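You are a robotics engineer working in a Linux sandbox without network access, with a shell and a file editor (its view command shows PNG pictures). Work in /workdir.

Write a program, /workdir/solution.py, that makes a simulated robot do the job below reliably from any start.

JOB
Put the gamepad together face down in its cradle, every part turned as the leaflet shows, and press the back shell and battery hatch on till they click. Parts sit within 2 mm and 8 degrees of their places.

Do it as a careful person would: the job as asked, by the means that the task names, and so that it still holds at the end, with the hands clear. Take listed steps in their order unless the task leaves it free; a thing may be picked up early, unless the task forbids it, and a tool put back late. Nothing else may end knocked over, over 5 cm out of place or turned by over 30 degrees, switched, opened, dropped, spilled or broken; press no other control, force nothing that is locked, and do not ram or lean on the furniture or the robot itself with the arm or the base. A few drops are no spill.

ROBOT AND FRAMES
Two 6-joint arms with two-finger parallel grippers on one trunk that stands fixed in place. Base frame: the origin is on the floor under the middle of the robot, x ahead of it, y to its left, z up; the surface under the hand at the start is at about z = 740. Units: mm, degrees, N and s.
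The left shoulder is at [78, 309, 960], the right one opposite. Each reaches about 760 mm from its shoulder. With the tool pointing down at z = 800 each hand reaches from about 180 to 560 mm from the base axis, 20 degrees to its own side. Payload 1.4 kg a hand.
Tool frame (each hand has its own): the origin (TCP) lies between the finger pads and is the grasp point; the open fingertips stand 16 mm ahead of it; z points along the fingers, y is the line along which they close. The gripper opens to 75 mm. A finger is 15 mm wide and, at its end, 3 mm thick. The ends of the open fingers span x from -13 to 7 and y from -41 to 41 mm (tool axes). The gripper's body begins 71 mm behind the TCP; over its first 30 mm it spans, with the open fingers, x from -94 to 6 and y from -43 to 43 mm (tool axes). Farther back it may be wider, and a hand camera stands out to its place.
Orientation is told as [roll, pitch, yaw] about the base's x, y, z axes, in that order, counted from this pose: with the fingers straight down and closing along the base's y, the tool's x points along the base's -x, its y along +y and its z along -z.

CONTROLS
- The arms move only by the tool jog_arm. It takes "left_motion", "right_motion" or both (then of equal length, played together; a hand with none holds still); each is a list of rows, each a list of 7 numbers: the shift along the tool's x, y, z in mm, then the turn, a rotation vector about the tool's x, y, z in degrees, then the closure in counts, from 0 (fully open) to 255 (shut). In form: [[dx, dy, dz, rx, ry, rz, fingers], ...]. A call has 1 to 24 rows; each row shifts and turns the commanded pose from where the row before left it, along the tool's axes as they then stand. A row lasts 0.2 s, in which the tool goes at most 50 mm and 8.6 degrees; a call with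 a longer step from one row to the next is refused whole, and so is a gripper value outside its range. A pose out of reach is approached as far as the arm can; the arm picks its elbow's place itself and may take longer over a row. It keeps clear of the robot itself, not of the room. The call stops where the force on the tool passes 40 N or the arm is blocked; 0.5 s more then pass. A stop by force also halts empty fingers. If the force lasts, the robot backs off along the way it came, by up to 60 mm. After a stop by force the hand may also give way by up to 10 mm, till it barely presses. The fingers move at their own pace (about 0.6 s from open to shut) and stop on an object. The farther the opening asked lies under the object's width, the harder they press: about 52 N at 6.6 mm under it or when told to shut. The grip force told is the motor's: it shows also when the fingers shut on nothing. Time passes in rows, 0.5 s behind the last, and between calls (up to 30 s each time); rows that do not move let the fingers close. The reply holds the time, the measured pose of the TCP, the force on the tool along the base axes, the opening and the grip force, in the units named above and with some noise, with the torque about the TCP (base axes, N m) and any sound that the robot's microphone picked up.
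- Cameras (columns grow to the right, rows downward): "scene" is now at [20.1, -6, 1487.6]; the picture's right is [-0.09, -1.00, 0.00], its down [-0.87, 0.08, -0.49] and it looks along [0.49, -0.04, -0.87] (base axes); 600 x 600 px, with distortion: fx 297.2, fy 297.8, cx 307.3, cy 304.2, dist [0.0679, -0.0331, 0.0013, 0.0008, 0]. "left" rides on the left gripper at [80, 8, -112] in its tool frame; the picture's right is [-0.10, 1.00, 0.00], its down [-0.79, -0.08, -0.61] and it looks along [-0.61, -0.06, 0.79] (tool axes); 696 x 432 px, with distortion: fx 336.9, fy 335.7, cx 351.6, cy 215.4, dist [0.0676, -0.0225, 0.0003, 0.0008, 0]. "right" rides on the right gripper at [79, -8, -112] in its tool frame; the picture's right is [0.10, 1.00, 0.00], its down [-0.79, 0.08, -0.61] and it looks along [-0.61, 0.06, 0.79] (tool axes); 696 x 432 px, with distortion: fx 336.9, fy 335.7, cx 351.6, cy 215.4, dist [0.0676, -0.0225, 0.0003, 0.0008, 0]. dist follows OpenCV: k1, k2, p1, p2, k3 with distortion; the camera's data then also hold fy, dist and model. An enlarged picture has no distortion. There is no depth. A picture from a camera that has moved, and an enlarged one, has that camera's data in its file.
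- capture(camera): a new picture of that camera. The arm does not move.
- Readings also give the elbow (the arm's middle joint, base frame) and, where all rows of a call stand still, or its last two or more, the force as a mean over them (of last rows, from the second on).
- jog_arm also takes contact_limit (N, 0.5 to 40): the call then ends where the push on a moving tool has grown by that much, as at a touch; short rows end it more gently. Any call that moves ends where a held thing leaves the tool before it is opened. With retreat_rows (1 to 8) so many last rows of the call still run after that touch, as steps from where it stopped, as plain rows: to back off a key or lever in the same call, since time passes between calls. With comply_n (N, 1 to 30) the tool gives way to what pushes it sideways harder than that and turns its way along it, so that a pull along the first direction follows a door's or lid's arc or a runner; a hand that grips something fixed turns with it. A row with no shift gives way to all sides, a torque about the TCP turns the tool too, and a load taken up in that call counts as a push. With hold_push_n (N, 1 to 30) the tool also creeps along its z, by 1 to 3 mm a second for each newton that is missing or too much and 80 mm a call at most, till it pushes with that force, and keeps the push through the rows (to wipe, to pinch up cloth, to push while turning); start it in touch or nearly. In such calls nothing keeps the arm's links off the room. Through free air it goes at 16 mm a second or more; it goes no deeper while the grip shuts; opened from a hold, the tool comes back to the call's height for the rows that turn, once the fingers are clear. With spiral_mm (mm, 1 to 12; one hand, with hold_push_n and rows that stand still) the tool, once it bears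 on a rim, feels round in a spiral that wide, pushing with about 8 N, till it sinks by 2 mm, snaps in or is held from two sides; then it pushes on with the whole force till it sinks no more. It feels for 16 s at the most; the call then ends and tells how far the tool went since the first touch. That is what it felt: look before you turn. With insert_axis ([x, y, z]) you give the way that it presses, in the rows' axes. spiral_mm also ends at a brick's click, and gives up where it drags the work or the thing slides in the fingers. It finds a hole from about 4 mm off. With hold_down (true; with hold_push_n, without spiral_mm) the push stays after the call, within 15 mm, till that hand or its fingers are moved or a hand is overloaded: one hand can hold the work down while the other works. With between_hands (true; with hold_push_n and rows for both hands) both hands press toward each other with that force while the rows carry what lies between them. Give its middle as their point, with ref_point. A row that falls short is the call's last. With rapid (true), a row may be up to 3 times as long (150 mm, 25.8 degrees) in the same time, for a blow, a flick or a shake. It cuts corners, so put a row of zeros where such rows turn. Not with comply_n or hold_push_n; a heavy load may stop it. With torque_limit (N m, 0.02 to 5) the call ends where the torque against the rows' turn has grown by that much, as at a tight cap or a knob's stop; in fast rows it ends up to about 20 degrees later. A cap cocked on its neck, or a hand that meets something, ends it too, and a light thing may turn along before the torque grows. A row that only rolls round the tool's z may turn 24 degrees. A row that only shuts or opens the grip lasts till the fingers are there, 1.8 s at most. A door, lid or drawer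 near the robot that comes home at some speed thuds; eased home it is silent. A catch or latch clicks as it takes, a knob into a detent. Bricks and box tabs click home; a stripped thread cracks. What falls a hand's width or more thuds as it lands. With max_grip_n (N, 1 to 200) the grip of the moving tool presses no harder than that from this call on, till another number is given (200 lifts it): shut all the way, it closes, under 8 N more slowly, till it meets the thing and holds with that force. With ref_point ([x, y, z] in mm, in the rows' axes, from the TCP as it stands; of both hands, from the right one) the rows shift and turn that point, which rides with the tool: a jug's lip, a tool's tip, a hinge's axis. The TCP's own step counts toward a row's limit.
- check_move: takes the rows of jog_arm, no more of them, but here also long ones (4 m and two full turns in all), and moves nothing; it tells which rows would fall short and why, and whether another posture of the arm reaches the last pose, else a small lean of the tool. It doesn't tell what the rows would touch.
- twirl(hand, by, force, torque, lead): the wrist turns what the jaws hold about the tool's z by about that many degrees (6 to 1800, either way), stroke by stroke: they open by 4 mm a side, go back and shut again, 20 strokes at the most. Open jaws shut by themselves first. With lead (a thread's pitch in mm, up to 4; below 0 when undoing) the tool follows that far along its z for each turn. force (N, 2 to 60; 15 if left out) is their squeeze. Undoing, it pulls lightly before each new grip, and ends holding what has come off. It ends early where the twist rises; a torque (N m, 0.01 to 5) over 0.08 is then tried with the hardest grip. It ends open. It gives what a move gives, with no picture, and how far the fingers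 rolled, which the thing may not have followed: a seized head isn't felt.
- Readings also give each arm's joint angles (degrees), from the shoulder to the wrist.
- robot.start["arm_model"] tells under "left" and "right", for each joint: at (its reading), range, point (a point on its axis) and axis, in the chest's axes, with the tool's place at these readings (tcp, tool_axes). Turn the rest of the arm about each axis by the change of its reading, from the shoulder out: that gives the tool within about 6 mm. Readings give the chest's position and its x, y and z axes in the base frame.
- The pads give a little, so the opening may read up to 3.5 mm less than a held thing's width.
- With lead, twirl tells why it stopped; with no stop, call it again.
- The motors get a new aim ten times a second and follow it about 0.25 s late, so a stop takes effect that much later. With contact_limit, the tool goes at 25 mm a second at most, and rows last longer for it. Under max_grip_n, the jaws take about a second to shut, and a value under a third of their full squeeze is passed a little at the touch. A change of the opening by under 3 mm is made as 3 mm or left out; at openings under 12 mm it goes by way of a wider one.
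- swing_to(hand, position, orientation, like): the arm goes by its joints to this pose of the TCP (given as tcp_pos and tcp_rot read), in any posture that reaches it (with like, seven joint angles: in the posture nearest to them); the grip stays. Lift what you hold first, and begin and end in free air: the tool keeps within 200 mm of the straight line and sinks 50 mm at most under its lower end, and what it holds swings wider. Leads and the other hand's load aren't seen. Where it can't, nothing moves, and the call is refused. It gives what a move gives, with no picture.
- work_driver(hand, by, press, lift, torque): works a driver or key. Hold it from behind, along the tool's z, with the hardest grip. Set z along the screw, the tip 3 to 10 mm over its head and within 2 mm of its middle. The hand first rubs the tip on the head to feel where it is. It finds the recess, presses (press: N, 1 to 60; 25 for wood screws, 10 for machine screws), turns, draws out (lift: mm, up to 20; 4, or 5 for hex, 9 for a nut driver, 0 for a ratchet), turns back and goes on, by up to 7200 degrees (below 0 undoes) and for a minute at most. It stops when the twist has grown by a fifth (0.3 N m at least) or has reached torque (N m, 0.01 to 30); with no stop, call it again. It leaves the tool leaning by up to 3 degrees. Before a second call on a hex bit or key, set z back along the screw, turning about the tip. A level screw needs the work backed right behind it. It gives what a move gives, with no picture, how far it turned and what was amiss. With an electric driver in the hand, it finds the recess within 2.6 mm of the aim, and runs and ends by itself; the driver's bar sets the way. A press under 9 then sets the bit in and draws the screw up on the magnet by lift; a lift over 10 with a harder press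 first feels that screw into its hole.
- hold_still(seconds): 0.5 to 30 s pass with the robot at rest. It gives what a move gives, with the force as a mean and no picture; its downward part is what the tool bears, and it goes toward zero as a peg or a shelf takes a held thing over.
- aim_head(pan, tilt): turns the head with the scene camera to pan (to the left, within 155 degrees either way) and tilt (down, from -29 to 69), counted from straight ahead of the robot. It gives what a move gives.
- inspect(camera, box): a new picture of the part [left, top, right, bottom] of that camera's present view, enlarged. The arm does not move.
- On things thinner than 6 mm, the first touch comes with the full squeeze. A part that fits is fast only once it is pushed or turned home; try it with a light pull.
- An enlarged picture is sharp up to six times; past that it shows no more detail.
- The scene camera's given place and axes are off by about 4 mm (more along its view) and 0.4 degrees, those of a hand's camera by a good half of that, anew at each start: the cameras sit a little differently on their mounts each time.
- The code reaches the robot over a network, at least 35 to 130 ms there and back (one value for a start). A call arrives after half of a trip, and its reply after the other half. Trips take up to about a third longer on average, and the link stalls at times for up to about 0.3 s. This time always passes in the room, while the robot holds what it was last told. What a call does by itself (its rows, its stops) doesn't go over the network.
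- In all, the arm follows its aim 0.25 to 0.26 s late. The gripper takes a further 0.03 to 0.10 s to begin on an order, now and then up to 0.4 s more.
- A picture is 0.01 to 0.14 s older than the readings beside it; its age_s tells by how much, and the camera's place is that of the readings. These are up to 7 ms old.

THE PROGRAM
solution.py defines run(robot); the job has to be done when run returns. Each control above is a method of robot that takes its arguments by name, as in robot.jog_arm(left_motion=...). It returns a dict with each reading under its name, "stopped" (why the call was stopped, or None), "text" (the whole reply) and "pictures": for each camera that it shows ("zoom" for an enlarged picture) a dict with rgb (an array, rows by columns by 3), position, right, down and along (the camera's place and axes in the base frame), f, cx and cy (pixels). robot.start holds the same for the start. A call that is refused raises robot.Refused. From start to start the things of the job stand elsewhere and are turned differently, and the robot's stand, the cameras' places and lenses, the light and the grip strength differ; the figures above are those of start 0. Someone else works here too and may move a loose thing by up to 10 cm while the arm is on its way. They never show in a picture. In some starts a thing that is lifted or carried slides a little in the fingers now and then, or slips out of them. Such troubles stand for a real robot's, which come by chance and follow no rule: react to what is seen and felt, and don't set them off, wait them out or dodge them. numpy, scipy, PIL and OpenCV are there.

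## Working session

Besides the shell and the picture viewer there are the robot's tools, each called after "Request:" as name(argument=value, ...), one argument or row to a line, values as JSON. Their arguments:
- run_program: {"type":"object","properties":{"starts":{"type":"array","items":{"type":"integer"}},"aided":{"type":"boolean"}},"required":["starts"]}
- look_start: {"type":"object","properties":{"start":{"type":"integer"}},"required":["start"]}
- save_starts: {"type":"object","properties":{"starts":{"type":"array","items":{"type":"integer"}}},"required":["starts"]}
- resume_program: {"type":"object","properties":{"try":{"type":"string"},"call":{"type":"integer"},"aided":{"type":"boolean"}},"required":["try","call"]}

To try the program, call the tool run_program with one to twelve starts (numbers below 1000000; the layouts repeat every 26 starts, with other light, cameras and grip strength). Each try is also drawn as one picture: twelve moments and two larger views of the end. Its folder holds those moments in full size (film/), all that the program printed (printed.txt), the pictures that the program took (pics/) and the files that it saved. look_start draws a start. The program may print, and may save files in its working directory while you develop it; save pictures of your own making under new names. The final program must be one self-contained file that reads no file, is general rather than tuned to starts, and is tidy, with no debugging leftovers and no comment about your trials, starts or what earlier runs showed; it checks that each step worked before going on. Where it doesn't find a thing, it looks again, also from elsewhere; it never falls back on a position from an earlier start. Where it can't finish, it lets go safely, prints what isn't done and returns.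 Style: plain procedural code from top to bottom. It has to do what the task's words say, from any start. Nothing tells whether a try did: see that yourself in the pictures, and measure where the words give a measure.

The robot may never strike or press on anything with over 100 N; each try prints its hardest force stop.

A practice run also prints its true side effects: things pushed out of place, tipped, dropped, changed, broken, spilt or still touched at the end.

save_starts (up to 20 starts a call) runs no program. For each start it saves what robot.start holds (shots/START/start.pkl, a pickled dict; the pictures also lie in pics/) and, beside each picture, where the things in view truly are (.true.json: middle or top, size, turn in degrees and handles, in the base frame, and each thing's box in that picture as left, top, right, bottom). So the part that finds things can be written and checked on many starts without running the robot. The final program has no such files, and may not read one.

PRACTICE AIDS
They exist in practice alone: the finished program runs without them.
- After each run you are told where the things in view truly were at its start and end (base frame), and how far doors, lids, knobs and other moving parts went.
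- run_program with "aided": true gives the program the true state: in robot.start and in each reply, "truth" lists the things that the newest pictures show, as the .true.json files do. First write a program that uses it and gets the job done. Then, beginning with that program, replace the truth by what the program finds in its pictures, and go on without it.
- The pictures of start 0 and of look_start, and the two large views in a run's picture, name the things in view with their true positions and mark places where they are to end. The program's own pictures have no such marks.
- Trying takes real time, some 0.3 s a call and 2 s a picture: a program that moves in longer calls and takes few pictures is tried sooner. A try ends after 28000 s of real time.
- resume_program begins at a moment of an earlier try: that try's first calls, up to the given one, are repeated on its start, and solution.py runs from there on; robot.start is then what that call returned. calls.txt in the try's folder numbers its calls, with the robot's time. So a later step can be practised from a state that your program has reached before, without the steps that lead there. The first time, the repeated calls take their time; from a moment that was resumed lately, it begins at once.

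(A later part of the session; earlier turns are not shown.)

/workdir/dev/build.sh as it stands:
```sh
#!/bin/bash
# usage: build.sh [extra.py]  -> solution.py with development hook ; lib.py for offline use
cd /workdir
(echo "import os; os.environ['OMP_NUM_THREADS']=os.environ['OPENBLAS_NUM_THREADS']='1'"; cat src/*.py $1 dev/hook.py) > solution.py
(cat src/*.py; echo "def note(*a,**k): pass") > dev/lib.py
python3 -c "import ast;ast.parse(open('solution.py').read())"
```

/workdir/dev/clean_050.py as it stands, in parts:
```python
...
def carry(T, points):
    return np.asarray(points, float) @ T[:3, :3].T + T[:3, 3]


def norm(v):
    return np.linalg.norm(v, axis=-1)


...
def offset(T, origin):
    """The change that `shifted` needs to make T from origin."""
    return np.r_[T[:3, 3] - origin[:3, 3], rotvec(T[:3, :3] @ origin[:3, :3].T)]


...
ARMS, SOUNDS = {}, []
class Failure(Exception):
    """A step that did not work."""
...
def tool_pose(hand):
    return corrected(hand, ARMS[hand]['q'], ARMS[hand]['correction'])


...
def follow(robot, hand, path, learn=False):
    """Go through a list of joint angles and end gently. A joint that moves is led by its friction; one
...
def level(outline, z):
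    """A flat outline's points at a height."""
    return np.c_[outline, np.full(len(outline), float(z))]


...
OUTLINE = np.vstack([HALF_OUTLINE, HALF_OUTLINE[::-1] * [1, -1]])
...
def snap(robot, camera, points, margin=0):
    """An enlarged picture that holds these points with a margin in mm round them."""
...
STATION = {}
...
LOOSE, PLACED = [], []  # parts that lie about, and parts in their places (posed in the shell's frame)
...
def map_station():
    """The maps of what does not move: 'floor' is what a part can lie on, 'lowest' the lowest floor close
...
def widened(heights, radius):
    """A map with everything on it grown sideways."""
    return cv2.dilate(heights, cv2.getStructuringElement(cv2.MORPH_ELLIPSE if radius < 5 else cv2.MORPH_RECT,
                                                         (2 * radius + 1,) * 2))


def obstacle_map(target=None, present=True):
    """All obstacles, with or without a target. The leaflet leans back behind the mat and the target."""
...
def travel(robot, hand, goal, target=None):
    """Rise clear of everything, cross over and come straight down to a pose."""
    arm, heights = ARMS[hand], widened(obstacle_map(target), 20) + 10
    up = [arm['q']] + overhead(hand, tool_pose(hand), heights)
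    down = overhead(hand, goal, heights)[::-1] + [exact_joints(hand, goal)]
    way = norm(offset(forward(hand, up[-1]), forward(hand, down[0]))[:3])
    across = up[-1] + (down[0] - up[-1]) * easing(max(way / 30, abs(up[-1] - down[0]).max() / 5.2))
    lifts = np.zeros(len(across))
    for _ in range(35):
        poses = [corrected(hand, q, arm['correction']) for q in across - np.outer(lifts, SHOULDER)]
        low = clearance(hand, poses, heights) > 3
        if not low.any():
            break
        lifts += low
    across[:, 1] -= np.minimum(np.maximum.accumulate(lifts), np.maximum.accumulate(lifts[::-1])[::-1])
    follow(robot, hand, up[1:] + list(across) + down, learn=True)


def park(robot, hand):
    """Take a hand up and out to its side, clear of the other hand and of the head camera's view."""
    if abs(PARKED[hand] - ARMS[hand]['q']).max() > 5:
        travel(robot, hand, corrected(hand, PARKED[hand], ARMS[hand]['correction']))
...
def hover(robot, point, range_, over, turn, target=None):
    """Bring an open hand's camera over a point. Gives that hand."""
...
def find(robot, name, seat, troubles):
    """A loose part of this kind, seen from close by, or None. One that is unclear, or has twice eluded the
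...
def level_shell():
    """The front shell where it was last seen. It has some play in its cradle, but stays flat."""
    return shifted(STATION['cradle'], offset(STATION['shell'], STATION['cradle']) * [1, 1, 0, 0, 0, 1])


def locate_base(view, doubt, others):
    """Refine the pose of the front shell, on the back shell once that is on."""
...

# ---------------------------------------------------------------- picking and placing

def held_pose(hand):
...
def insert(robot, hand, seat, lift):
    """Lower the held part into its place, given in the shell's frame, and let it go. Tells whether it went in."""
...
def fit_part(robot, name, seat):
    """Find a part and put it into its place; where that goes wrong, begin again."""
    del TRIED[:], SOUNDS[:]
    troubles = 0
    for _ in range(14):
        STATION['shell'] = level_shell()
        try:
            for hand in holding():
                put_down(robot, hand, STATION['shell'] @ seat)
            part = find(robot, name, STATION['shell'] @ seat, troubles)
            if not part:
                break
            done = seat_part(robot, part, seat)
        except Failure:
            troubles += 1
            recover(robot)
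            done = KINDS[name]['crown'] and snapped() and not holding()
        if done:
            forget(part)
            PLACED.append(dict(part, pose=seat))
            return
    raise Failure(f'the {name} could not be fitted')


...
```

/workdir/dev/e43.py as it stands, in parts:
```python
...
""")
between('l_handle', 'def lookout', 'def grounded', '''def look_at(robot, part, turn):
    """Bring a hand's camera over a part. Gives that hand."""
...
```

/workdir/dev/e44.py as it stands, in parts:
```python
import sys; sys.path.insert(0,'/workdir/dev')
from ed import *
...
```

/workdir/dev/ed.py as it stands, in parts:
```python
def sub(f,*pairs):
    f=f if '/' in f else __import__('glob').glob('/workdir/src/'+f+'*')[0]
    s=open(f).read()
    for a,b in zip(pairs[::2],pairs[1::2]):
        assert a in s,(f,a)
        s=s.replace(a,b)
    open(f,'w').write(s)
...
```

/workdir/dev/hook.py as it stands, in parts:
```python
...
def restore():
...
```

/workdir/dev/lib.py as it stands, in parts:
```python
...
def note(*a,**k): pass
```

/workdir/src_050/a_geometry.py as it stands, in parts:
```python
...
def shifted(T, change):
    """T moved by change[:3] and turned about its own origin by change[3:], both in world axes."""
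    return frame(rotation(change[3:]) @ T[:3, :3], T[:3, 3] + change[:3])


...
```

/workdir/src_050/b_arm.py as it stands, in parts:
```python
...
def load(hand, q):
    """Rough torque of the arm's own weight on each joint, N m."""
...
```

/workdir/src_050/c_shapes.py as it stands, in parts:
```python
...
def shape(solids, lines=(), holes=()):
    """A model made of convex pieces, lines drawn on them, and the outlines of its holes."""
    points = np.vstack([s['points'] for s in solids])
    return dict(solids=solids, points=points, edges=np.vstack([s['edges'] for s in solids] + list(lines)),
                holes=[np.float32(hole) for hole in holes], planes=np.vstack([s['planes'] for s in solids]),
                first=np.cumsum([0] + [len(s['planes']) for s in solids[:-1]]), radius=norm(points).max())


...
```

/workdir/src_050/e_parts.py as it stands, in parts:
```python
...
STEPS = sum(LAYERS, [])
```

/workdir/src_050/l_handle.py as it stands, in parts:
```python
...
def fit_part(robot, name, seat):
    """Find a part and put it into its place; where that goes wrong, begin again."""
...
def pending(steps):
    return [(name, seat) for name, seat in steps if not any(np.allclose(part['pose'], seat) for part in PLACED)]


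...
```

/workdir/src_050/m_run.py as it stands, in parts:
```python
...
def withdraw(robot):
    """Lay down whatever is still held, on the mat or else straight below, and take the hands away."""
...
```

```bash
cd /workdir && python3 - <<'E'
import cv2,glob,numpy as np
fs=sorted(glob.glob('runs/051_start79/film/*.png'))
for f in fs:
    im=cv2.imread(f).astype(int)
    g=((im[...,1]-im[...,2])>25)&((im[...,1]-im[...,0])>5)
    g[:int(im.shape[0]*.4)]=0
    n,l,st,c=cv2.connectedComponentsWithStats(g.astype(np.uint8))
    k=[i for i in range(1,n) if st[i,4]>100]
    m=np.isin(l,k); ys,xs=np.nonzero(m)
    print(f[-14:],im.shape,'x',xs.min(),xs.max(),'y',ys.min(),ys.max())
E
cat src/g_station.py src/h_map.py; for r in runs/04[029]_start* runs/050_start*; do awk -v r=$r '/STEP back shell/{f=1} /STEP cell/{f=0} f&&/insert back shell/{g=1} f&&g&&/observed/{print r, $0; g=0}' $r/notes.txt; done | cut -c1-150
```

```text
film/00_0s.png (400, 640, 3) x 231 400 y 164 245
ilm/01_62s.png (400, 640, 3) x 232 390 y 168 238
lm/02_144s.png (400, 640, 3) x 246 400 y 164 242
lm/03_309s.png (400, 640, 3) x 231 400 y 164 245
lm/04_475s.png (400, 640, 3) x 234 400 y 164 244
lm/05_729s.png (400, 640, 3) x 231 400 y 164 245
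m/06_1008s.png (400, 640, 3) x 247 400 y 164 242
m/07_1243s.png (400, 640, 3) x 232 388 y 176 239
m/08_1529s.png (400, 640, 3) x 229 398 y 174 241
m/09_2091s.png (400, 640, 3) x 229 398 y 171 242
m/10_2572s.png (400, 640, 3) x 237 398 y 165 244
m/11_3038s.png (400, 640, 3) x 229 398 y 165 239
# ---------------------------------------------------------------- work station and calibration

TABLE, MAT, PLATE = 740, 750, 759
AHEAD = np.array([450, 0, MAT])  # the middle of the table between the arms
STATION = {}
PARKED = {hand: inverse(hand, tool([250, 35 + 405 * side, 1000], 10 * side, 10)) for hand, side in SIDE.items()}


def easing(rows):
    """Shares of a way that begins and ends slowly, without its two ends."""
    share = np.linspace(0, 1, int(rows) + 4)[1:-1, None]
    return share ** 2 * (3 - 2 * share)


def swing(robot, hand, goal):
    """Go straight to joint angles, high over the table."""
    q = ARMS[hand]['q']
    follow(robot, hand, list(q + (goal - q) * easing(abs(goal - q).max() / 5.2)) + [goal], learn=True)


def start_cameras(robot):
    STATION['head'] = told_camera(robot.start['pictures']['scene'])
    for camera, picture in robot.start['pictures'].items():
        STATION['lens', camera] = dict(picture, rgb=None, size=np.array(picture['rgb'].shape[1::-1]))


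def bearing(hand, point):
    return np.degrees(np.arctan2(point[1] - 300 * SIDE[hand], point[0] - 60))


def viewpoint(point, yaw, pitch, range_, over):
    """The tool pose from which the hand's camera sees a point so many degrees over its axis."""
    T = tool([0, 0, 0], yaw, pitch)
    angle = np.radians(37.6 - over)
    T[:3, 3] = point - carry(T, [80 - range_ * np.sin(angle), 0, range_ * np.cos(angle) - 112])
    return T


def spot_shell(view):
    """The middle of the front shell, which is the largest pale thing on the green mat."""
    r, g, b = np.moveaxis(smooth(view), 2, 0)
    green = cv2.morphologyEx(np.uint8((g > 1.15 * r + 2) & (b > r) & (b < 1.1 * g)), cv2.MORPH_OPEN, np.ones((3, 3)))
    if not green.any():
        raise Failure('the mat was not found')
    outline = max(cv2.findContours(green, cv2.RETR_EXTERNAL, cv2.CHAIN_APPROX_SIMPLE)[0], key=cv2.contourArea)
    mat = cv2.fillPoly(np.zeros_like(green), [cv2.convexHull(outline)], 1) > 0
    pale = mat & (r > 0.85 * g) & (g > 1.1 * np.median(g[mat]))
    if not pale.any():
        raise Failure('the mat is empty')
    _, _, stats, centres = cv2.connectedComponentsWithStats(np.uint8(pale))
    return on_level(view, centres[1 + stats[1:, cv2.CC_STAT_AREA].argmax()], PLATE)[0]


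def laid_flat(view, T):
    """A pose of the shell, set level at the cradle's height on its line of sight."""
    return at(*on_level(view, project(view, T[:3, 3]), PLATE)[0], rotvec(T[:3, :3])[2])


def shell_from_above(robot):
    """The front shell's pose as the scene camera sees it."""
    overview = snap(robot, 'scene', level(rectangle(*AHEAD[:2], 500, 1000), MAT))
    middle = spot_shell(overview)
    view, prior = snap(robot, 'scene', middle, 125), belief(5, 5, 0.01, 0.01, 0.01, 3)
    tries = [slide(SHELL, at(*middle, yaw) @ at(x=14), view, 20) for yaw in range(-20, 21, 4)]
    T, _, _ = fit(SHELL_HOLES, laid_flat(view, max(tries, key=lambda t: t[1])[0]), [view], prior, reaches=(6, 3))
    T, support, _ = fit(SHELL, T, [view], prior, reaches=(2.5, 2))
    note('shell', support, T)
    if support < 0.3:
        raise Failure('the front shell was not found')
    balance(overview, T)
    return T


def shell_by_hand(robot, hand):
    """The front shell's rough pose as a hand's camera sees it, moving in on it from high over the table."""
    middle = AHEAD
    for range_ in (420, 360, 300):
        swing(robot, hand, exact_joints(hand, viewpoint(middle, bearing(hand, middle), 15, range_, 15)))
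        view = snap(robot, hand, middle, range_ / 2)
        middle = spot_shell(view)
        note('spotted', hand, view=view, middle=middle)
    fits = [locate_shell(view, at(*middle, yaw) @ at(x=14), 12) for yaw in range(-20, 21, 5)]
    T, support, _ = max(fits, key=lambda f: f[1])
    note('shell', support, T)
    if support < 0.4:
        raise Failure('the front shell was not found')
    return laid_flat(view, T)


def locate_shell(view, guess, doubt):
    """The empty shell's pose in a picture, from a guess that may be `doubt` mm off."""
    prior = belief(doubt, doubt, doubt, *[doubt / 3] * 3)
    sight = guess[:3, 3] - view['pose'][:3, 3]
    starts = [slide(SHELL, shifted(guess, np.r_[0, 0, 0, turn * sight / norm(sight)]), view, 3 * doubt)
              for turn in (np.arange(-6, 7, 3) if doubt > 6 else [0])]
    best = guess, 0, prior
    for T, _ in sorted(starts, key=lambda s: -s[1])[:2]:
        T, _, _ = fit(SHELL_HOLES, T, [view], prior, reaches=(10, 6, 3))
        best = max(best, fit(SHELL, T, [view], prior, reaches=(4, 2.5)), key=lambda f: f[1])
    return best


def solve_correction(hand, sightings):
    """Find the arm's correction that best explains where its camera saw the shell. A hand that has found the
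    shell itself corrects the shell's x, y and yaw as well."""
    arm, cradle = ARMS[hand], STATION['cradle']
    usual = np.r_[USUAL_CORRECTION, 0, 0, 0]
    spread = np.r_[CORRECTION_SPREAD, (30, 30, 10) if hand == STATION['scout'] else [0.001] * 3]

    def unpack(values):
        return values[:-3], cradle @ at(*values[-3:-1], yaw=values[-1])

    def misfit(values):
        correction, shell = unpack(values)
        errors = [weight @ offset(corrected(hand, q, correction) @ arm['mount'] @ seen, shell)
                  for q, seen, weight in sightings]
        return np.r_[np.ravel(errors), (values - usual) / spread]

    start = np.r_[arm['correction'], 0, 0, 0]
    result = least_squares(misfit, start, loss='soft_l1', f_scale=2, x_scale=spread, max_nfev=20)
    arm['correction'], STATION['cradle'] = unpack(result.x)


def measure_mount(robot, hand):
    """Learn how the camera sits on the hand from a picture of the fingers. Tells whether that worked."""
    arm = ARMS[hand]
    set_fingers(robot, hand, 45, rows=3)
    view = snap(robot, hand, carry(tool_pose(hand), [0, 0, 0]), 22)
    set_fingers(robot, hand, 75)
    view.update(pose=arm['mount'], blockers=[])
    model, prior = gripper(view['opening']), belief(2.5, 2.5, 2.5, 0.2, 0.2, 0.2)
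    starts = [slide(model, at(*SIGHT * farther), view, 8)[0] for farther in range(-14, 15, 2)]
    fits = [fit(model, at(*T[:3, 3]), [view], prior, reaches=(14, 8, 4, 2.5), expected=at()) for T in starts]
    T, support, _ = max(fits, key=lambda f: f[1])
    note('mount', hand, view=view, support=support, T=T)
    if support > 0.57:
        arm['mount'] = inv(T) @ arm['mount']
    return support > 0.57


def sighting(view, T, information):
    """The joint angles, the shell's pose before the camera, and the weight of that measurement."""
    spread = inv(information) + inv(belief(0.4, 0.4, 0.4, 0.1, 0.1, 0.1))
    return view['q'], inv(view['pose']) @ T, np.linalg.cholesky(inv(spread)).T


def calibrate(robot, hand):
    """Look at the shell from several sides to learn how the arm's readings are off."""
    arm, views, sightings, mounted = ARMS[hand], [], [], False
    middle = carry(STATION['cradle'], [-15, 0, 0])
    for yaw, pitch, roll, range_ in ((0, 10, 0, 260), (45, 0, 0, 240), (80, 15, 0, 220), (30, 25, -20, 230),
                                     (0, 35, 0, 250), (-30, 25, 20, 230), (-80, 15, 0, 220), (-45, 0, 0, 240),
                                     (0, 20, 0, 220)):
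        for ease in np.linspace(0, 1, 11):
            heading = bearing(hand, middle) + yaw * (1 - ease)
            T, pivot = viewpoint(middle, heading, pitch + (30 - pitch) * ease, range_, 15), at(*middle, heading)
            T = pivot @ frame(spin(0, roll)) @ inv(pivot) @ T
            if leeway(joints_for(hand, T)) > 6:
                break
        else:
            continue
        swing(robot, hand, exact_joints(hand, T))
        mounted = mounted or measure_mount(robot, hand)
        view = snap(robot, hand, carry(STATION['cradle'], level(OUTLINE, 5)), 25 if len(sightings) < 2 else 5)
        T, support, information = locate_shell(view, STATION['cradle'], (12, 7, 4)[min(len(sightings), 2)])
        note('calibration', hand, view=view, items=[(SHELL, T)], support=support, off=offset(T, STATION['cradle']))
        views.append(view)
        if support > 0.4:
            sightings.append(sighting(view, T, information))
            solve_correction(hand, sightings)
    sightings = []
    for view in views:
        T = corrected(hand, view['q'], arm['correction'])
        view.update(pose=T @ arm['mount'], blockers=[(gripper(view['opening']), T)])
        T, support, information = locate_shell(view, STATION['cradle'], 2)
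        note('again', hand, view=view, support=support, off=offset(T, STATION['cradle']))
        if support > 0.45:
            sightings.append(sighting(view, T, information))
    if len(sightings) < 5 or not mounted:
        raise Failure('the shell was not seen well enough to calibrate the arm')
    solve_correction(hand, sightings)
    note('calibrated', hand, correction=arm['correction'], cradle=STATION['cradle'])
    balance(views[0], STATION['cradle'])


# ---------------------------------------------------------------- height map of everything in the way

MAP_X, MAP_Y = np.arange(0, 1000), np.arange(-750, 750)
LOOSE, PLACED = [], []  # parts that lie about, and parts in their places (posed in the shell's frame)
MISTAKEN, LOST = [], set()  # places where a part was wrongly thought to be, and kinds of which one went astray
TRIED = []  # tool poses that were already tried for the part at hand
CRADLE = shape([prism(OUTLINE[lobe], -3, 12) for lobe in LOBES])
TRUNK = shape([prism(rectangle(100, 0, 130, 900), 880, 902)])


def mat_fixtures():
    """The mat with what is built onto it, in the cradle's frame: solid pieces, and the holes in them."""
    pieces = [prism(rectangle(33, 0, 299, 700), -20, -9), prism(rectangle(-38.5, 160, 110, 70, 5), -20, -1)]
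    pieces += [prism(rectangle(x, 240, 19, 26, 4), -20, -0.5) for x in (-28.5, -73.5)]
    pieces += [prism(rectangle(x + i, -150 + j, 3, 7), -20, -5.5)
               for x in (-23.5, 18.5) for i in (-7, 7) for j in (-17, 17)]
    pieces += [prism(circle(x, y, 5, 12), -20, 7)
               for x, y in ((-20, 87.6), (-20, -87.6), (-78, 62), (-78, -62), (-39, 0), (37, 0))]
    plinths = ((76.5, 155, -12, 28, 28), (76.5, 225, 8, 28, 28), (141.5, 195, -8, 18, 30), (126.5, -35, 4, 36, 112))
    pieces += [solid(carry(at(x, y, -10.5, yaw), block((0, 0, 0), (a, b, 17)))) for x, y, yaw, a, b in plinths]
    holes = [circle(x, y, 5.5, 12) for x, y in ((-78.5, 140), (-78.5, 180), (-38.5, 140), (-38.5, 180), (1.5, 180))]
    return pieces, holes + [rectangle(x, 240, 5.5, 12.5) for x in (-28.5, -73.5)]


FIXTURES = shape(mat_fixtures()[0] + [prism(rectangle(0, 0, 62, 150), -8, -0.7)])


def stamp(heights, pieces, T):
    """Raise a map to the top of convex pieces."""
    for piece in pieces:
        corners, planes = carry(T, piece['points'])[:, :2] - [MAP_X[0], MAP_Y[0]], piece['planes'] @ inv(T)
        rows, columns = (slice(max(int(a) - 1, 0), max(int(b) + 2, 0)) for a, b in zip(corners.min(0), corners.max(0)))
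        planes = np.float32(planes - [0, 0, 0, 0.4] * norm(planes[:, :2])[:, None])
        x, y = np.float32(MAP_X[rows, None, None]), np.float32(MAP_Y[columns, None])
        rising = planes[:, 2] > 1e-4
        upward = np.where(rising, planes[:, 2], np.minimum(planes[:, 2], -1e-4))
        z = -(x * planes[:, 0] + y * planes[:, 1] + planes[:, 3]) / upward
        top, bottom = z[..., rising].min(-1), z[..., ~rising].max(-1)
        heights[rows, columns] = np.maximum(heights[rows, columns], np.where(top >= bottom, top, 0))


def fill(heights, outline, T, z):
    corners = carry(T, level(outline, 0))[:, 1::-1] - [MAP_Y[0], MAP_X[0]]
    cv2.fillPoly(heights, [np.int32(corners.round())], float(z))


def height_at(heights, points):
    rows = np.clip(points[..., 0] - (MAP_X[0] - 0.5), 0, len(MAP_X) - 1).astype(np.int32)
    columns = np.clip(points[..., 1] - (MAP_Y[0] - 0.5), 0, len(MAP_Y) - 1).astype(np.int32)
    return heights[rows, columns]


def map_station():
    """The maps of what does not move: 'floor' is what a part can lie on, 'lowest' the lowest floor close
    by, and 'fixed' adds what else is in the way."""
    cradle, (pieces, holes) = STATION['cradle'], mat_fixtures()
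    floor = np.full((len(MAP_X), len(MAP_Y)), TABLE, np.float32)
    stamp(floor, pieces, cradle)
    for hole in holes:
        fill(floor, hole, cradle, MAT)
    fill(floor, OUTLINE, cradle, PLATE)
    fixed, STATION['cradle area'] = floor.copy(), widened(np.uint8(floor > PLATE - 0.2), 4)
    for hole in SHELL['holes']:
        fill(floor, hole, cradle, PLATE - 7)
    cables, cloth, edge = rectangle(290, 520, 400, 315), rectangle(380, -480, 270, 200), rectangle(0, -800, 2000, 400)
    for outline, z in ((cables, 756), (cloth, 810), (edge, 1500)):
        fill(fixed, outline, cradle, z)
    fixed[MAP_X < 170] = 920
    STATION.update(floor=floor, lowest=-widened(-floor, 5), fixed=fixed)


def widened(heights, radius):
    """A map with everything on it grown sideways."""
    return cv2.dilate(heights, cv2.getStructuringElement(cv2.MORPH_ELLIPSE if radius < 5 else cv2.MORPH_RECT,
                                                         (2 * radius + 1,) * 2))


def obstacle_map(target=None, present=True):
    """All obstacles, with or without a target. The leaflet leans back behind the mat and the target."""
    heights, others = STATION['fixed'].copy(), np.zeros_like(STATION['fixed'])
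    stamp(heights, SHELL['solids'], STATION['shell'])
    for part in PLACED:
        stamp(heights, part['kind']['model']['solids'], STATION['shell'] @ part['pose'])
    for part in LOOSE:
        if present or part is not target:
            stamp(heights if part is target else others, part['kind']['model']['solids'], part['pose'])
    foot = STATION['cradle'][0, 3] + 238
    if target:
        foot = max(foot, carry(target['pose'], target['kind']['skin'])[:, 0].max() + 8)
    leaflet = np.float32(np.minimum(TABLE + 3 * (MAP_X - foot), 1030))
    return np.maximum(np.maximum(heights, widened(others, 1)), leaflet[:, None])


def lift_needed(heights, tools, points, opening=0):
    """How far each tool pose has to rise for these points of it to be over the map."""
    tools, opening = np.float32(tools).reshape(-1, 4, 4), np.float32(opening).reshape(-1, 1)
    axes = np.concatenate([tools[:, :3, :3], tools[:, :3, 1:2] * opening[..., None] / 2], 2)[..., :points.shape[1]]
    lifts = []
    for k in range(0, len(tools), 1000):
        world = np.float32(points) @ axes[k:k + 1000].transpose(0, 2, 1) + tools[k:k + 1000, None, :3, 3]
        lifts.append((height_at(heights, world) - world[..., 2]).max(1))
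    return np.concatenate(lifts) if lifts else np.zeros(0)


runs/040_start26 c755 observed [-2.29 3.13 13.21 0.22 0.5 0.63]
runs/040_start26 c794 observed [-0.2 1.02 14.43 -0.13 -0.27 0.17]
runs/040_start26 c843 observed [0.26 1.2 12.38 0.53 0.15 -0.04]
runs/040_start26 c885 observed [0.26 -0.3 12.81 0.07 0.15 0.08]
runs/040_start26 c993 observed [-0.52 -5.33 15.98 -0.28 0.03 -0.55]
runs/040_start27 c686 observed [-1.19 -0.16 12.2 -0.31 0.02 0.03]
runs/040_start28 c819 observed [-0.71 0.24 15.74 -0.27 -0.32 0.2]
runs/040_start29 c730 observed [-0.82 0.86 14.74 -0.2 -0.14 0.18]
runs/040_start30 c849 observed [0.03 2.5 13.49 0.21 0.07 -0.11]
runs/040_start30 c927 observed [-0.8 -0.61 14.17 0.09 0.02 -0.05]
runs/040_start31 c674 observed [-1.04 -2.9 9.71 -0.01 0.49 0.44]
runs/040_start32 c646 observed [-2.99 -1.67 12.31 0.27 0.23 0.24]
runs/040_start32 c685 observed [1.52 1.84 14.81 -0.11 -0.26 -0.06]
runs/040_start32 c789 observed [0.98 0.16 14.6 -0.87 0.1 -0.26]
runs/040_start32 c901 observed [-0.92 -0.18 13.76 -0.19 0.5 -0.44]
runs/040_start39 c704 observed [0.25 2.44 13.59 -0.35 -0.08 0.11]
runs/040_start40 c939 observed [0.05 1 13.65 0.52 -0.06 -0.2]
runs/040_start49 c863 observed [-1.96 -1.53 12.84 0.22 0.81 0.37]
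runs/040_start50 c935 observed [-3.36 1.55 12.41 -0.2 0.44 -0.05]
runs/042_start34 c829 observed [-2.47 -2.67 12.97 -0.71 0.17 -0.31]
runs/042_start35 c1108 observed [-1.35 0.6 13.23 0.46 0.68 0]
runs/042_start36 c991 observed [-1.04 -1.69 10.97 -0.44 -0.39 0.19]
runs/042_start36 c1036 observed [-1.46 -0.15 13.78 0.11 0.11 0.2]
runs/042_start37 c714 observed [-2.34 -0.53 12.02 -0.2 0.32 0.16]
runs/042_start38 c640 observed [-2.05 1.45 15.42 0.34 0.33 0.23]
runs/042_start41 c788 observed [-1.62 -0.3 11.09 0.23 0.49 -0.42]
runs/042_start42 c774 observed [-3.14 0.7 13.63 0.14 0.67 0.67]
runs/042_start43 c654 observed [-2.13 -1.58 10.26 -0.36 0.19 0.27]
runs/042_start44 c829 observed [-1.88 -0.44 13.39 -0.04 0.16 -0.13]
runs/042_start51 c792 observed [-3.86 -0.36 11.33 -0.26 0.4 0.22]
runs/042_start76 c859 observed [-2.11 0.74 13.01 -0.07 -0 0.17]
runs/049_start60 c791 observed [-1.39 -0.24 10.33 0.19 0.04 -1.25]
runs/049_start60 c793 observed [-1.52 -0.6 10.8 -0.36 0.43 0.05]
runs/049_start65 c1609 observed [-0.38 0.53 11.43 0.46 0.32 -0.05]
runs/049_start65 c1659 observed [1.77 -0.41 15.45 -0.13 -0.17 -0.04]
runs/049_start66 c723 observed [-0.48 1.28 13.5 0.51 0.24 0.01]
runs/050_start52 c925 observed [-1.65 1.01 12.93 0.23 0.78 0.45]
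runs/050_start67 c742 observed [0.14 -1.22 13.47 0.17 -0.06 -0.44]
runs/050_start68 c741 observed [-2.69 0.36 14 0.01 0.18 0.02]
runs/050_start69 c630 observed [-2.55 -0.54 11.51 -0.31 0.18 0.26]
```

```bash
cd /workdir && cat dev/resume.sh | head -20; cat dev/r3.py; cat dev/ed.py; grep -n "def snap" -A32 src/f_vision.py; grep -n "STEP\|ckpt\|checkpoint" runs/050_start69/notes.txt | tail -8; ls runs/050_start69 | head -40; grep -n "def checkpoint" -A25 dev/hook.py
```

```text
#!/bin/bash
# usage: resume.sh extra.py run_dir checkpoint -> solution.py that goes on from that checkpoint
cd /workdir; dev/build.sh $1
python3 - $2 $3 <<'E'
import sys,pickle,base64,glob
f=f'runs/{sys.argv[1]}/ck_{sys.argv[2]}.pkl'; b=open(f,'rb').read()
open('solution.py','a').write(f"RESUME = {base64.b64encode(b)!r}\n"); print(f,'call',pickle.loads(b)['call'])
E
def run(robot):
    restore()
    try:
        name, seat = pending(STEPS)[0]
        fit_part(robot, name, seat)
    except Failure as why:
        print('FAILED', why)
    withdraw(robot)
    note('final', view=snap(robot, 'scene', STATION['cradle'][:3, 3], 90))
def sub(f,*pairs):
    f=f if '/' in f else __import__('glob').glob('/workdir/src/'+f+'*')[0]
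    s=open(f).read()
    for a,b in zip(pairs[::2],pairs[1::2]):
        assert a in s,(f,a)
        s=s.replace(a,b)
    open(f,'w').write(s)
def between(f,a,b,new):
    f=f if '/' in f else __import__('glob').glob('/workdir/src/'+f+'*')[0]
    s=open(f).read(); i=s.index(a); j=s.index(b,i+1) if b else len(s)
    open(f,'w').write(s[:i]+new+s[j:])
19:def snap(robot, camera, points, margin=0):
20-    """An enlarged picture that holds these points with a margin in mm round them."""
21-    lens = STATION['lens', camera]
22-    pose = tool_pose(camera) @ ARMS[camera]['mount'] if camera in SIDE else STATION['head']
23-    local = carry(inv(pose), np.atleast_2d(points))
24-    x = local[:, :2] / np.maximum(local[:, 2:], 20)
25-    pixels = x * (1 + lens['dist'][0] * np.minimum((x ** 2).sum(1), 1))[:, None] * lens['f'] + [lens['cx'], lens['cy']]
26-    size = lens['size']
27-    span = np.ptp(pixels, axis=0) + 2 * margin * lens['f'] / max(local[:, 2].mean(), 20)
28-    span = size * np.clip((span / size).max(), 1 / 6, 0.8)
29-    corner = np.clip((pixels.min(0) + pixels.max(0) - span) / 2, 0, size - span)
30-    picture = robot.inspect(camera=camera, box=[int(v) for v in np.r_[corner, corner + span]])['pictures']['zoom']
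31-    view = dict(camera=camera, pose=told_camera(picture), f=picture['f'], size=size, blockers=[],
32-                centre=np.array([picture['cx'], picture['cy']]), rgb=np.asarray(picture['rgb']))
33-    if camera in SIDE:
34-        arm = ARMS[camera]
35-        view.update(q=arm['q'], pose=pose, opening=arm['opening'])
36-        view['blockers'].append((gripper(arm['opening']), tool_pose(camera)))
37-    return view
38-
39-
40-def smooth(view):
41-    if 'smooth' not in view:
42-        view['smooth'] = cv2.GaussianBlur(np.float32(view['rgb']), (0, 0), 0.9)
43-    return view['smooth']
44-
45-
46-def sample(image, pixels):
47-    pixels = np.float32(pixels).reshape(len(pixels), -1, 2)
48-    return cv2.remap(image, pixels, None, cv2.INTER_LINEAR, borderMode=cv2.BORDER_REPLICATE)
49-
50-
51-def in_sight(model, T, view, points, others):
600:c458 STEP small pad
645:c492 STEP motor
707:c543 STEP motor
758:c583 STEP circuit board
800:c614 STEP back shell
840:c656 STEP cell
959:c753 STEP cell
1006:c792 STEP hatch
calls.txt
ck_0.pkl
ck_1.pkl
ck_10.pkl
ck_11.pkl
ck_12.pkl
ck_13.pkl
ck_14.pkl
ck_15.pkl
ck_16.pkl
ck_17.pkl
ck_18.pkl
ck_19.pkl
ck_2.pkl
ck_3.pkl
ck_4.pkl
ck_5.pkl
ck_6.pkl
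ck_7.pkl
ck_8.pkl
ck_9.pkl
ck_lyingback.pkl
ck_lyinghatc.pkl
ck_review10.pkl
ck_review15.pkl
ck_review16.pkl
ck_review17.pkl
ck_review19.pkl
ck_review20.pkl
ck_touch.pkl
film
film.png
log.pkl
notes.txt
pics
printed.txt
solution.py
46:def checkpoint(name):
47-    strip = lambda p: p and {k: v for k, v in p.items() if k != 'kind'}
48-    pickle.dump(dict(call=CALLS[0], arms={h: dict(a, reply=None, held=strip(a['held'])) for h, a in ARMS.items()}, loose=[strip(p) for p in LOOSE], placed=[strip(p) for p in PLACED],
49-                     mistaken=MISTAKEN, lost=LOST, station={k: v for k, v in STATION.items() if k not in ('floor', 'fixed', 'lowest', 'cradle area')}), open(f'ck_{name}.pkl', 'wb'))
50-def restore():
51-    import base64
52-    if 'RESUME' not in globals(): return False
53-    d = pickle.loads(base64.b64decode(RESUME)); full = lambda p: p and dict(p, kind=KINDS[p['name']])
54-    for h, a in d['arms'].items(): ARMS[h] = dict(a, held=full(a['held']))
55-    STATION['scout'] = 'scene'; STATION.update(d['station']); map_station(); LOOSE[:] = map(full, d['loose']); PLACED[:] = map(full, d['placed']); MISTAKEN[:] = d['mistaken']; CALLS[0] = d['call']
56-    LOST.update(d.get('lost', ()))
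57-    for p in LOOSE + PLACED: p.setdefault('handled', 'width' in p); p.setdefault('misses', 0); p.setdefault('eye', STATION['head'][:3, 3])
58-    return True
59-_run = run
60-def run(robot):
61-    robot = Counted(robot)
62-    try: _run(robot)
63-    except Exception: traceback.print_exc(file=__import__('sys').stdout)
64-    finally:
65-        print('real', round(time.time() - T0), 'cpu', round(time.process_time()))
66-        pickle.dump(dict(moves=MOVES, views=VIEWS, notes=NOTES, truth=robot.truth, arms={h: {k: v for k, v in a.items() if k not in ('reply', 'held')} for h, a in ARMS.items()},
67-                         station={k: v for k, v in STATION.items() if k not in ('floor', 'fixed', 'lowest', 'cradle area')}), open('log.pkl', 'wb'))
```

```bash
cd /workdir && cat > dev/e45.py <<'E'
import sys; sys.path.insert(0,'/workdir/dev')
from ed import *
sub('k_move','''    """Rise clear of everything, cross over and come straight down to a pose."""
    arm, heights = ARMS[hand], widened(obstacle_map(target), 20) + 10
''','''    """Rise clear of everything, cross over and come straight down to a pose. The wrist sways on the way, so
    a wide part is carried higher."""
    arm = ARMS[hand]
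    margin = 10 + (arm['held']['kind']['model']['radius'] / 5 if arm['held'] else 0)
    heights = widened(obstacle_map(target), 20) + margin
''','''    follow(robot, hand, up[1:] + list(across) + down, learn=True)
''','''    follow(robot, hand, up[1:] + list(across) + down, learn=True)
    note('  arrived', hand, off=offset(tool_pose(hand), goal))
    if norm(offset(tool_pose(hand), goal)[:3]) > 25:
        arm['astray'] = STATION['bumped'] = True
        raise Failure('the hand met something on its way')
''')
sub('l_handle','''# ---------------------------------------------------------------- picking and placing
''','''def check_station(robot):
    """After a bump, look whether the mat has slid on the table, and take the map along."""
    hand = hover(robot, carry(STATION['shell'], [-15, 0, 0]), 260, 15, 0)
    view = snap(robot, hand, carry(STATION['shell'], level(OUTLINE, 5)), 25)
    for doubt in (11, 3, 1):
        locate_base(view, doubt, [(part['kind']['model'], part['pose']) for part in LOOSE])
    STATION.update(cradle=level_shell(), shell=level_shell(), bumped=False)
    map_station()


# ---------------------------------------------------------------- picking and placing
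''','''            part = find(robot, name, STATION['shell'] @ seat, troubles)
''','''            if STATION.get('bumped'):
                check_station(robot)
            part = find(robot, name, STATION['shell'] @ seat, troubles)
''')
E
python3 dev/e45.py && diff -r src src_050
```

```text
diff -r src/k_move.py src_050/k_move.py
20,24c20,21
<     """Rise clear of everything, cross over and come straight down to a pose. The wrist sways on the way, so
<     a wide part is carried higher."""
<     arm = ARMS[hand]
<     margin = 10 + (arm['held']['kind']['model']['radius'] / 5 if arm['held'] else 0)
<     heights = widened(obstacle_map(target), 20) + margin
---
>     """Rise clear of everything, cross over and come straight down to a pose."""
>     arm, heights = ARMS[hand], widened(obstacle_map(target), 20) + 10
38,41d34
<     note('  arrived', hand, off=offset(tool_pose(hand), goal))
<     if norm(offset(tool_pose(hand), goal)[:3]) > 25:
<         arm['astray'] = STATION['bumped'] = True
<         raise Failure('the hand met something on its way')
diff -r src/l_handle.py src_050/l_handle.py
171,180d170
< def check_station(robot):
<     """After a bump, look whether the mat has slid on the table, and take the map along."""
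<     hand = hover(robot, carry(STATION['shell'], [-15, 0, 0]), 260, 15, 0)
<     view = snap(robot, hand, carry(STATION['shell'], level(OUTLINE, 5)), 25)
<     for doubt in (11, 3, 1):
<         locate_base(view, doubt, [(part['kind']['model'], part['pose']) for part in LOOSE])
<     STATION.update(cradle=level_shell(), shell=level_shell(), bumped=False)
<     map_station()
< 
< 
473,474d462
<             if STATION.get('bumped'):
<                 check_station(robot)
```

```bash
cd /workdir && sed -n 1,45p dev/hook.py | grep -n "MOVES" ; cat > dev/r13.py <<'E'
def run(robot):
    restore()
    true = STATION['cradle']
    STATION['cradle'] = shifted(STATION['cradle'], np.array([6, -13, 0, 0, 0, 1.2]))
    STATION['shell'] = shifted(STATION['shell'], np.array([6, -13, 0, 0, 0, 1.2]))
    STATION['bumped'] = True
    map_station()
    try:
        name, seat = pending(STEPS)[0]
        fit_part(robot, name, seat)
        print('fitted', name, 'cradle off', offset(STATION['cradle'], true).round(2))
        STATION['cradle'] = shifted(STATION['cradle'], np.array([-9, 9, 0, 0, 0, -1.2]))
        STATION['shell'] = shifted(STATION['shell'], np.array([-9, 9, 0, 0, 0, -1.2]))
        STATION['bumped'] = True
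        name, seat = pending(STEPS)[0]
        fit_part(robot, name, seat)
        print('fitted', name, 'cradle off', offset(STATION['cradle'], true).round(2))
    except Failure as why:
        print('FAILED', why)
    withdraw(robot)
E
dev/resume.sh dev/r13.py 050_start69 16
```

```text
26:MOVES = []
31:    MOVES.append(dict(call=CALLS[0], hand=hand, q0=q0, a0=a0, aims=np.array(aims), q=ARMS[hand]['q'].copy(), motors=ARMS[hand]['motors'].copy(), force=r[hand + '_force'], moment=r[hand + '_moment'], joints=r[hand + '_joint angles'], t=r['t'], aim=ARMS[hand]['aim'].copy(), pose=read_pose(r, hand), opening=r[hand + '_grip_width'], tag=TAG[0]))
runs/050_start69/ck_16.pkl call 614
```

```bash
cd /workdir && python3 - <<'E'
import pickle,glob,numpy as np
out=[]
for f in sorted(glob.glob('runs/04[029]_start*/log.pkl')+glob.glob('runs/050_start*/log.pkl')):
    try: L=pickle.load(open(f,'rb'))
    except Exception as e: print(f,e); continue
    for m in L['moves']:
        if len(m['aims'])>=8:
            out.append((np.linalg.norm(m['aim'][:3,3]-m['pose'][:3,3]),f[5:-8],m['call'],len(m['aims']),np.ptp(m['aims'],axis=0).max()))
out=[o for o in out if o[4]>3]
d=np.array([o[0] for o in out]); print(len(d),np.percentile(d,[50,90,99,99.9,100]).round(1))
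for o in sorted(out)[::-1][:12]: print(o)
E
```

```text
4481 [ 8.1 14.1 19.1 25.  39.4]
(np.float64(39.410464424560246), '049_start65', 643, 15, np.float64(15.330865534840733))
(np.float64(38.308228467485286), '049_start65', 640, 27, np.float64(85.12648051874629))
(np.float64(26.125451881590884), '040_start28', 994, 8, np.float64(5.500143591569241))
(np.float64(25.89046099818211), '040_start30', 778, 11, np.float64(17.385510846542978))
(np.float64(25.77228052425045), '049_start65', 647, 8, np.float64(5.081815569571113))
(np.float64(24.209649999053692), '050_start67', 647, 10, np.float64(21.41936494296595))
(np.float64(24.12322592382193), '042_start42', 725, 10, np.float64(20.17945826011602))
(np.float64(23.70308099605782), '042_start35', 833, 15, np.float64(28.442319584048825))
(np.float64(22.899460987397863), '042_start36', 1047, 8, np.float64(6.145461923244724))
(np.float64(22.844261780441766), '040_start39', 247, 17, np.float64(39.213816822790925))
(np.float64(22.790031321226984), '049_start65', 649, 9, np.float64(15.737743218312414))
(np.float64(22.66018628025595), '042_start36', 796, 8, np.float64(5.5339847804103215))
```

Request:
resume_program(
  try="050_start69",
  call=614,
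)

```text
start 69: the program ran to its end; ended at 1298 s after 128 calls; force stops 0; side effects: none; picture: runs/052_start69/film.png
truly, at the start (base frame, mm): pad button middle [261.0, 48.0, 757.0], turned -136.0 degrees; pad button middle [296.0, 347.0, 757.0], turned -59.0 degrees; pad button middle [436.0, 90.0, 757.0], turned -163.0 degrees; home button middle [354.0, 279.0, 757.0], turned -81.0 degrees; pad button middle [534.0, 176.0, 757.0], turned 167.0 degrees; menu button middle [279.0, 121.0, 757.0], turned -141.0 degrees; large contact pad middle [450.0, 295.0, 759.0], turned -82.0 degrees; shoulder button middle [536.0, 360.0, 756.0], turned 75.0 degrees; rumble motor middle [328.0, -256.0, 758.0], turned 31.0 degrees; menu button middle [450.0, 366.0, 757.0], turned 166.0 degrees; large contact pad middle [450.0, 225.0, 759.0], turned -102.0 degrees; shoulder button middle [492.0, 133.0, 756.0], turned 122.0 degrees; rumble motor middle [581.0, 26.0, 748.0], turned -81.0 degrees; direction pad middle [347.0, 339.0, 757.0], turned 129.0 degrees; small contact pad middle [515.0, 265.0, 759.0], turned -98.0 degrees; gamepad circuit board middle [500.0, 35.0, 760.0], turned -86.0 degrees
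truly, at the end (base frame, mm): pad button middle [372.0, 129.0, 759.0], turned -99.0 degrees; pad button middle [372.0, 103.0, 759.0], turned -27.0 degrees; pad button middle [359.0, 116.0, 759.0], turned -159.0 degrees; home button middle [381.0, 70.0, 759.0], turned -26.0 degrees; pad button middle [385.0, 116.0, 759.0], turned 38.0 degrees; menu button middle [367.0, 81.0, 759.0], turned 89.0 degrees; large contact pad middle [373.0, 24.0, 768.0], turned -90.0 degrees; shoulder button middle [403.0, 29.0, 765.0], turned -90.0 degrees; menu button middle [367.0, 59.0, 759.0], turned 91.0 degrees; large contact pad middle [373.0, 116.0, 768.0], turned -89.0 degrees; shoulder button middle [403.0, 111.0, 765.0], turned -90.0 degrees; rumble motor middle [326.0, 133.0, 767.0], turned -91.0 degrees; direction pad middle [372.0, 24.0, 759.0], turned 0.0 degrees; gamepad circuit board middle [369.0, 70.0, 774.0], turned -90.0 degrees; penlight cell middle [343.0, -98.0, 760.0], turned -122.0 degrees; penlight cell middle [379.0, 70.0, 788.0], turned -89.0 degrees
fitted back shell cradle off [-0.54  0.67  0.   -0.    0.    1.03]
fitted cell cradle off [-0.32  0.19  0.   -0.   -0.   -0.02]
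real 1097 cpu 27
```

```bash
cd /workdir && grep -n "arrived\|base\|observed\|BLOCKED\|TROUBLE\|pushed\|NOT\|SEATED" runs/052_start69/notes.txt | cut -c1-170; awk '{c=substr($1,2)+0} c>=625&&c<=665' runs/049_start65/notes.txt | cut -c1-200 | grep -v "^c[0-9]*   step" | head -40
```

```text
1:c615   arrived left off=[-0.23 -0.15 -0.23 -0.24 0.11 -0.29]
2:c616 base #0 support=0.39 off=[-5.07 10.6 -1.66 0.13 0.15 -0.35] total=[-4.29 9.99 -1.66 0.13 0.15 -0.37]
3:c616 base #0 support=0.57 off=[-1.96 3.53 -0.1 0.43 0.44 0.19] total=[-6.25 13.52 -0.1 0.43 0.45 -0.18]
4:c616 base #0 support=0.56 off=[-0.29 0.15 -0.14 0.3 0.43 0.01] total=[-6.54 13.67 -0.14 0.3 0.43 -0.17]
5:c617   arrived left off=[-0.65 -0.12 0.87 0.16 -0.05 -0.2]
6:c618   arrived right off=[3.42 0.86 0.5 0.01 -0.82 -0.18]
11:c620   arrived right off=[-0.37 -1.6 0.99 -0.13 0.16 0.2]
27:c635   arrived right off=[-1.41 0.15 -1.99 -0.35 0.1 0.04]
29:c636 observed [-1.29 0.08 12.84 -0.27 0.07 0.15]
31:c638 observed [0.15 0.67 8.74 0.25 -0.16 0.1]
39:c644 observed [1.38 1.47 8.25 0.42 -0.5 0.01]
46:c649 observed [0.01 -0.2 1.11 0 -0.01 0.03]
48:c653   arrived right off=[0.83 0.38 1.14 -0.34 -0.43 0.28]
49:c655   arrived left off=[1.2 -1.26 0.75 -0.26 -0.26 -0.06]
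52:c660 pushed 20 tool=[358.29 76.14 794.3 127.9 126.55 2.56]
54:c661 pushed 25 tool=[357.98 76.08 792.63 -128.07 -126.34 -3.01]
56:c664 SEATED
57:c665   arrived left off=[0.89 -0.28 1.49 -0.25 -0.2 0.04]
58:c666 base #9 support=0.50 off=[7.08 -9.22 2.72 0 0.49 0.26] total=[7.01 -9.22 2.72 0 0.49 0.26]
59:c666 base #9 support=0.61 off=[2.18 -0.29 1.68 0.35 -0.04 -0.07] total=[9.2 -9.45 1.68 0.35 -0.04 0.19]
60:c666 base #9 support=0.61 off=[0.01 -0.08 1.63 0.32 -0.04 -0.04] total=[9.22 -9.48 1.63 0.32 -0.04 0.15]
61:c667   arrived left off=[0.46 0.46 0.15 0.18 -0.14 0.01]
62:c668   arrived right off=[0.14 0.84 -0.73 0.74 0.17 -0.36]
67:c670   arrived right off=[-0.63 -0.36 -0.29 0.22 0.19 -0.28]
82:c684 NOT DONE
84:c685   arrived right off=[-1.79 -0.64 -0.85 -0.02 0.2 0.05]
88:c691   arrived right off=[-0.98 -0.09 -0.82 -0.05 0.35 0.05]
93:c693   arrived right off=[0.07 0.02 -0.64 -0.23 0.13 0.01]
106:c706   arrived right off=[-0.93 0.19 -0.56 0.1 -0.17 0]
107:c707 base #19 support=0.66 off=[-0.09 -0.25 0.18 -0.13 -0.17 0.09] total=[-0.06 -0.27 0.18 -0.13 -0.17 0.09]
109:c707 observed [-0.7 0.3 18.84 0.14 0 -0.14]
110:c709 base #20 support=0.60 off=[0.86 0.46 1.72 -0.27 -0.09 -0.12] total=[0.81 0.14 1.72 -0.27 -0.09 -0.03]
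112:c709 observed [-0.16 0.33 9.37 0.22 -0.32 0.17]
119:c715 base #21 support=0.63 off=[-0.35 -0.51 1.08 -0.24 -0.22 -0.02] total=[0.49 -0.41 1.08 -0.24 -0.22 -0.04]
121:c715 observed [0.88 1.29 9.55 0.34 -0.36 0.64]
130:c722 base #22 support=0.63 off=[0.06 -0.26 0.34 -0.34 -0.11 0.01] total=[0.57 -0.72 0.34 -0.34 -0.11 -0.04]
132:c722 observed [-1.07 -1.07 4.21 -0.22 -0.05 0]
133:c722 BLOCKED beside=1.51 height=4.21
134:c725 base #23 support=0.63 off=[0.27 0.77 1.7 -0.35 -0.23 0.01] total=[0.87 -0 1.7 -0.35 -0.23 -0.03]
136:c725 observed [0.98 -0.08 11.87 0.4 -0.11 -0.16]
140:c728 base #24 support=0.65 off=[-0.68 0.02 1.14 -0.12 -0.36 0.17] total=[0.25 -0 1.14 -0.12 -0.36 0.14]
142:c728 observed [1.8 1.36 11.85 0.58 -0.03 -0.58]
153:c737 base #25 support=0.63 off=[-0.24 -0.33 0.2 -0.32 -0.08 -0.08] total=[0.02 -0.38 0.2 -0.32 -0.08 0.06]
155:c737 observed [-0.47 -0.18 4.32 0.43 0.36 0.27]
156:c741 base #26 support=0.71 off=[0.3 0.3 2.16 -0.34 -0.16 -0.03] total=[0.35 -0.13 2.17 -0.34 -0.16 0.03]
158:c741 SEATED
159:c742   arrived right off=[0.88 -0.76 0.85 -0.29 -0.36 0.34]
c630 candidate menu button score=0.29 T=[571.64 -415.85 756.16 -1.26 2.41 91.15] colour=0.42
c630 candidate menu button score=0.31 T=[597.88 -304.92 756.15 0.45 0.98 147.76] colour=0.79
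c630 candidate menu button score=0.51 T=[215.76 -45.67 746.16 1.07 -0.59 43.21] colour=0.86
c630 candidate menu button score=0.35 T=[339.01 -28.59 771.92 89.38 -2.48 -1.62] colour=0.44
c630 candidate menu button score=0.32 T=[678.54 -128.64 746.12 -0.23 0.59 10.5] colour=0.78
c630 candidate menu button score=0.32 T=[432.02 -442.57 746.11 0.02 -0.29 131.14] colour=0.83
c630 candidate menu button score=0.21 T=[293.7 -394.08 746.18 -0.43 2.12 179.11] colour=0.82
c630 candidate menu button score=0.18 T=[406.23 -433.88 755.32 1.47 0.8 88.68] colour=0.42
c630 candidate menu button score=0.38 T=[660.17 48.28 746.11 0.1 0.55 4.39] colour=0.81
c630 candidate menu button score=0.37 T=[216.26 -144.8 746.17 -1.18 -0.11 44.32] colour=0.84
c630 candidate menu button score=0.38 T=[219.86 -220.31 746.16 -0.54 1.93 -0.44] colour=0.70
c630 candidate menu button score=0.38 T=[579.04 -434.09 756.99 -8.41 -28.99 84.83] colour=0.39
c630 candidate menu button score=0.35 T=[673.56 -29.94 746.13 1.06 -1.13 125.4] colour=0.65
c630 candidate menu button score=0.21 T=[390.36 9.57 772.09 -0.27 0.19 59.57] colour=0.55
c630 candidate menu button score=0.30 T=[297.58 -422.66 750 -0.29 -0.58 -0.49] colour=0.52
c630 candidate menu button score=0.21 T=[338.58 -150.49 771.97 89.73 -7.59 -5.61] colour=0.42
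c633   unmoved score=0.11 best=0.29
c633   tumbled score=0.29 other=0.23
c633 examine menu button #234 score=0.29 off=[-0.22 15.16 0.19 63.73 -157.52 -10.85] T=[215.54 -30.51 746.35 1.32 -169.15 -3.61] up=[0.19 0.04 -0.98]
c637   unmoved score=0.09 best=0.16
c637   tumbled score=0.16 other=0.25
c637 examine menu button #235 score=0.25 off=[9.92 -6.29 3.99 123.29 50.58 26] T=[225.68 -51.97 750.15 140.43 1.67 45.52] up=[0.53 0.52 -0.67]
c637 plan menu button right False cost=29.64 pick=7.86 lift=0.00 width=9.00 q=[13.78 73.7 48.78 12.57 87.49 -2.95] lean=[-45 0.02]
c642   unmoved score=0.30 best=0.34
c642   tumbled score=0.34 other=0.32
c642 examine menu button #236 score=0.34 off=[5.54 1.36 1.84 -1.74 20.95 4.72] T=[699.05 -136.7 749.33 74.2 101.03 75.16] up=[0.09 0.93 -0.35]
c642 plan menu button right False cost=37.23 pick=9.44 lift=0.00 width=9.00 q=[11.75 77.62 40.39 18.01 79.66 -3.48] lean=[-44.39 5.33]
c645   unmoved score=0.25 best=0.35
c645   tumbled score=0.35 other=0.35
c645   flat scores=[0.25 0.18] free=0.35 tilt=[-3.49 -5.87 0] dz=[-2.06 22.33] chosen=747.49
c645 examine menu button #237 score=0.35 off=[13.36 4.36 0.22 7.08 -15.01 3.68] T=[712.41 -132.34 749.54 61.93 90.17 89.97] up=[0.1 0.99 -0.06]
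c645 TROUBLE no grasp reaches the menu button
c650   unmoved score=0.38 best=0.38
c650   tumbled score=0.38 other=0.37
c650 examine menu button #238 score=0.38 off=[9.07 10.06 -0.92 4.32 5.6 12.97] T=[721.48 -122.29 748.62 60.95 101.21 100.91] up=[0.21 0.97 -0.1]
c652   unmoved score=0.13 best=0.23
c652   tumbled score=0.23 other=0.27
c652 examine menu button #239 score=0.27 off=[-27.46 -6.22 -1.16 48.19 68.84 -52.74] T=[694.02 -128.5 747.46 -157.43 -23.13 -61.2] up=[0.68 -0.06 -0.73]
```

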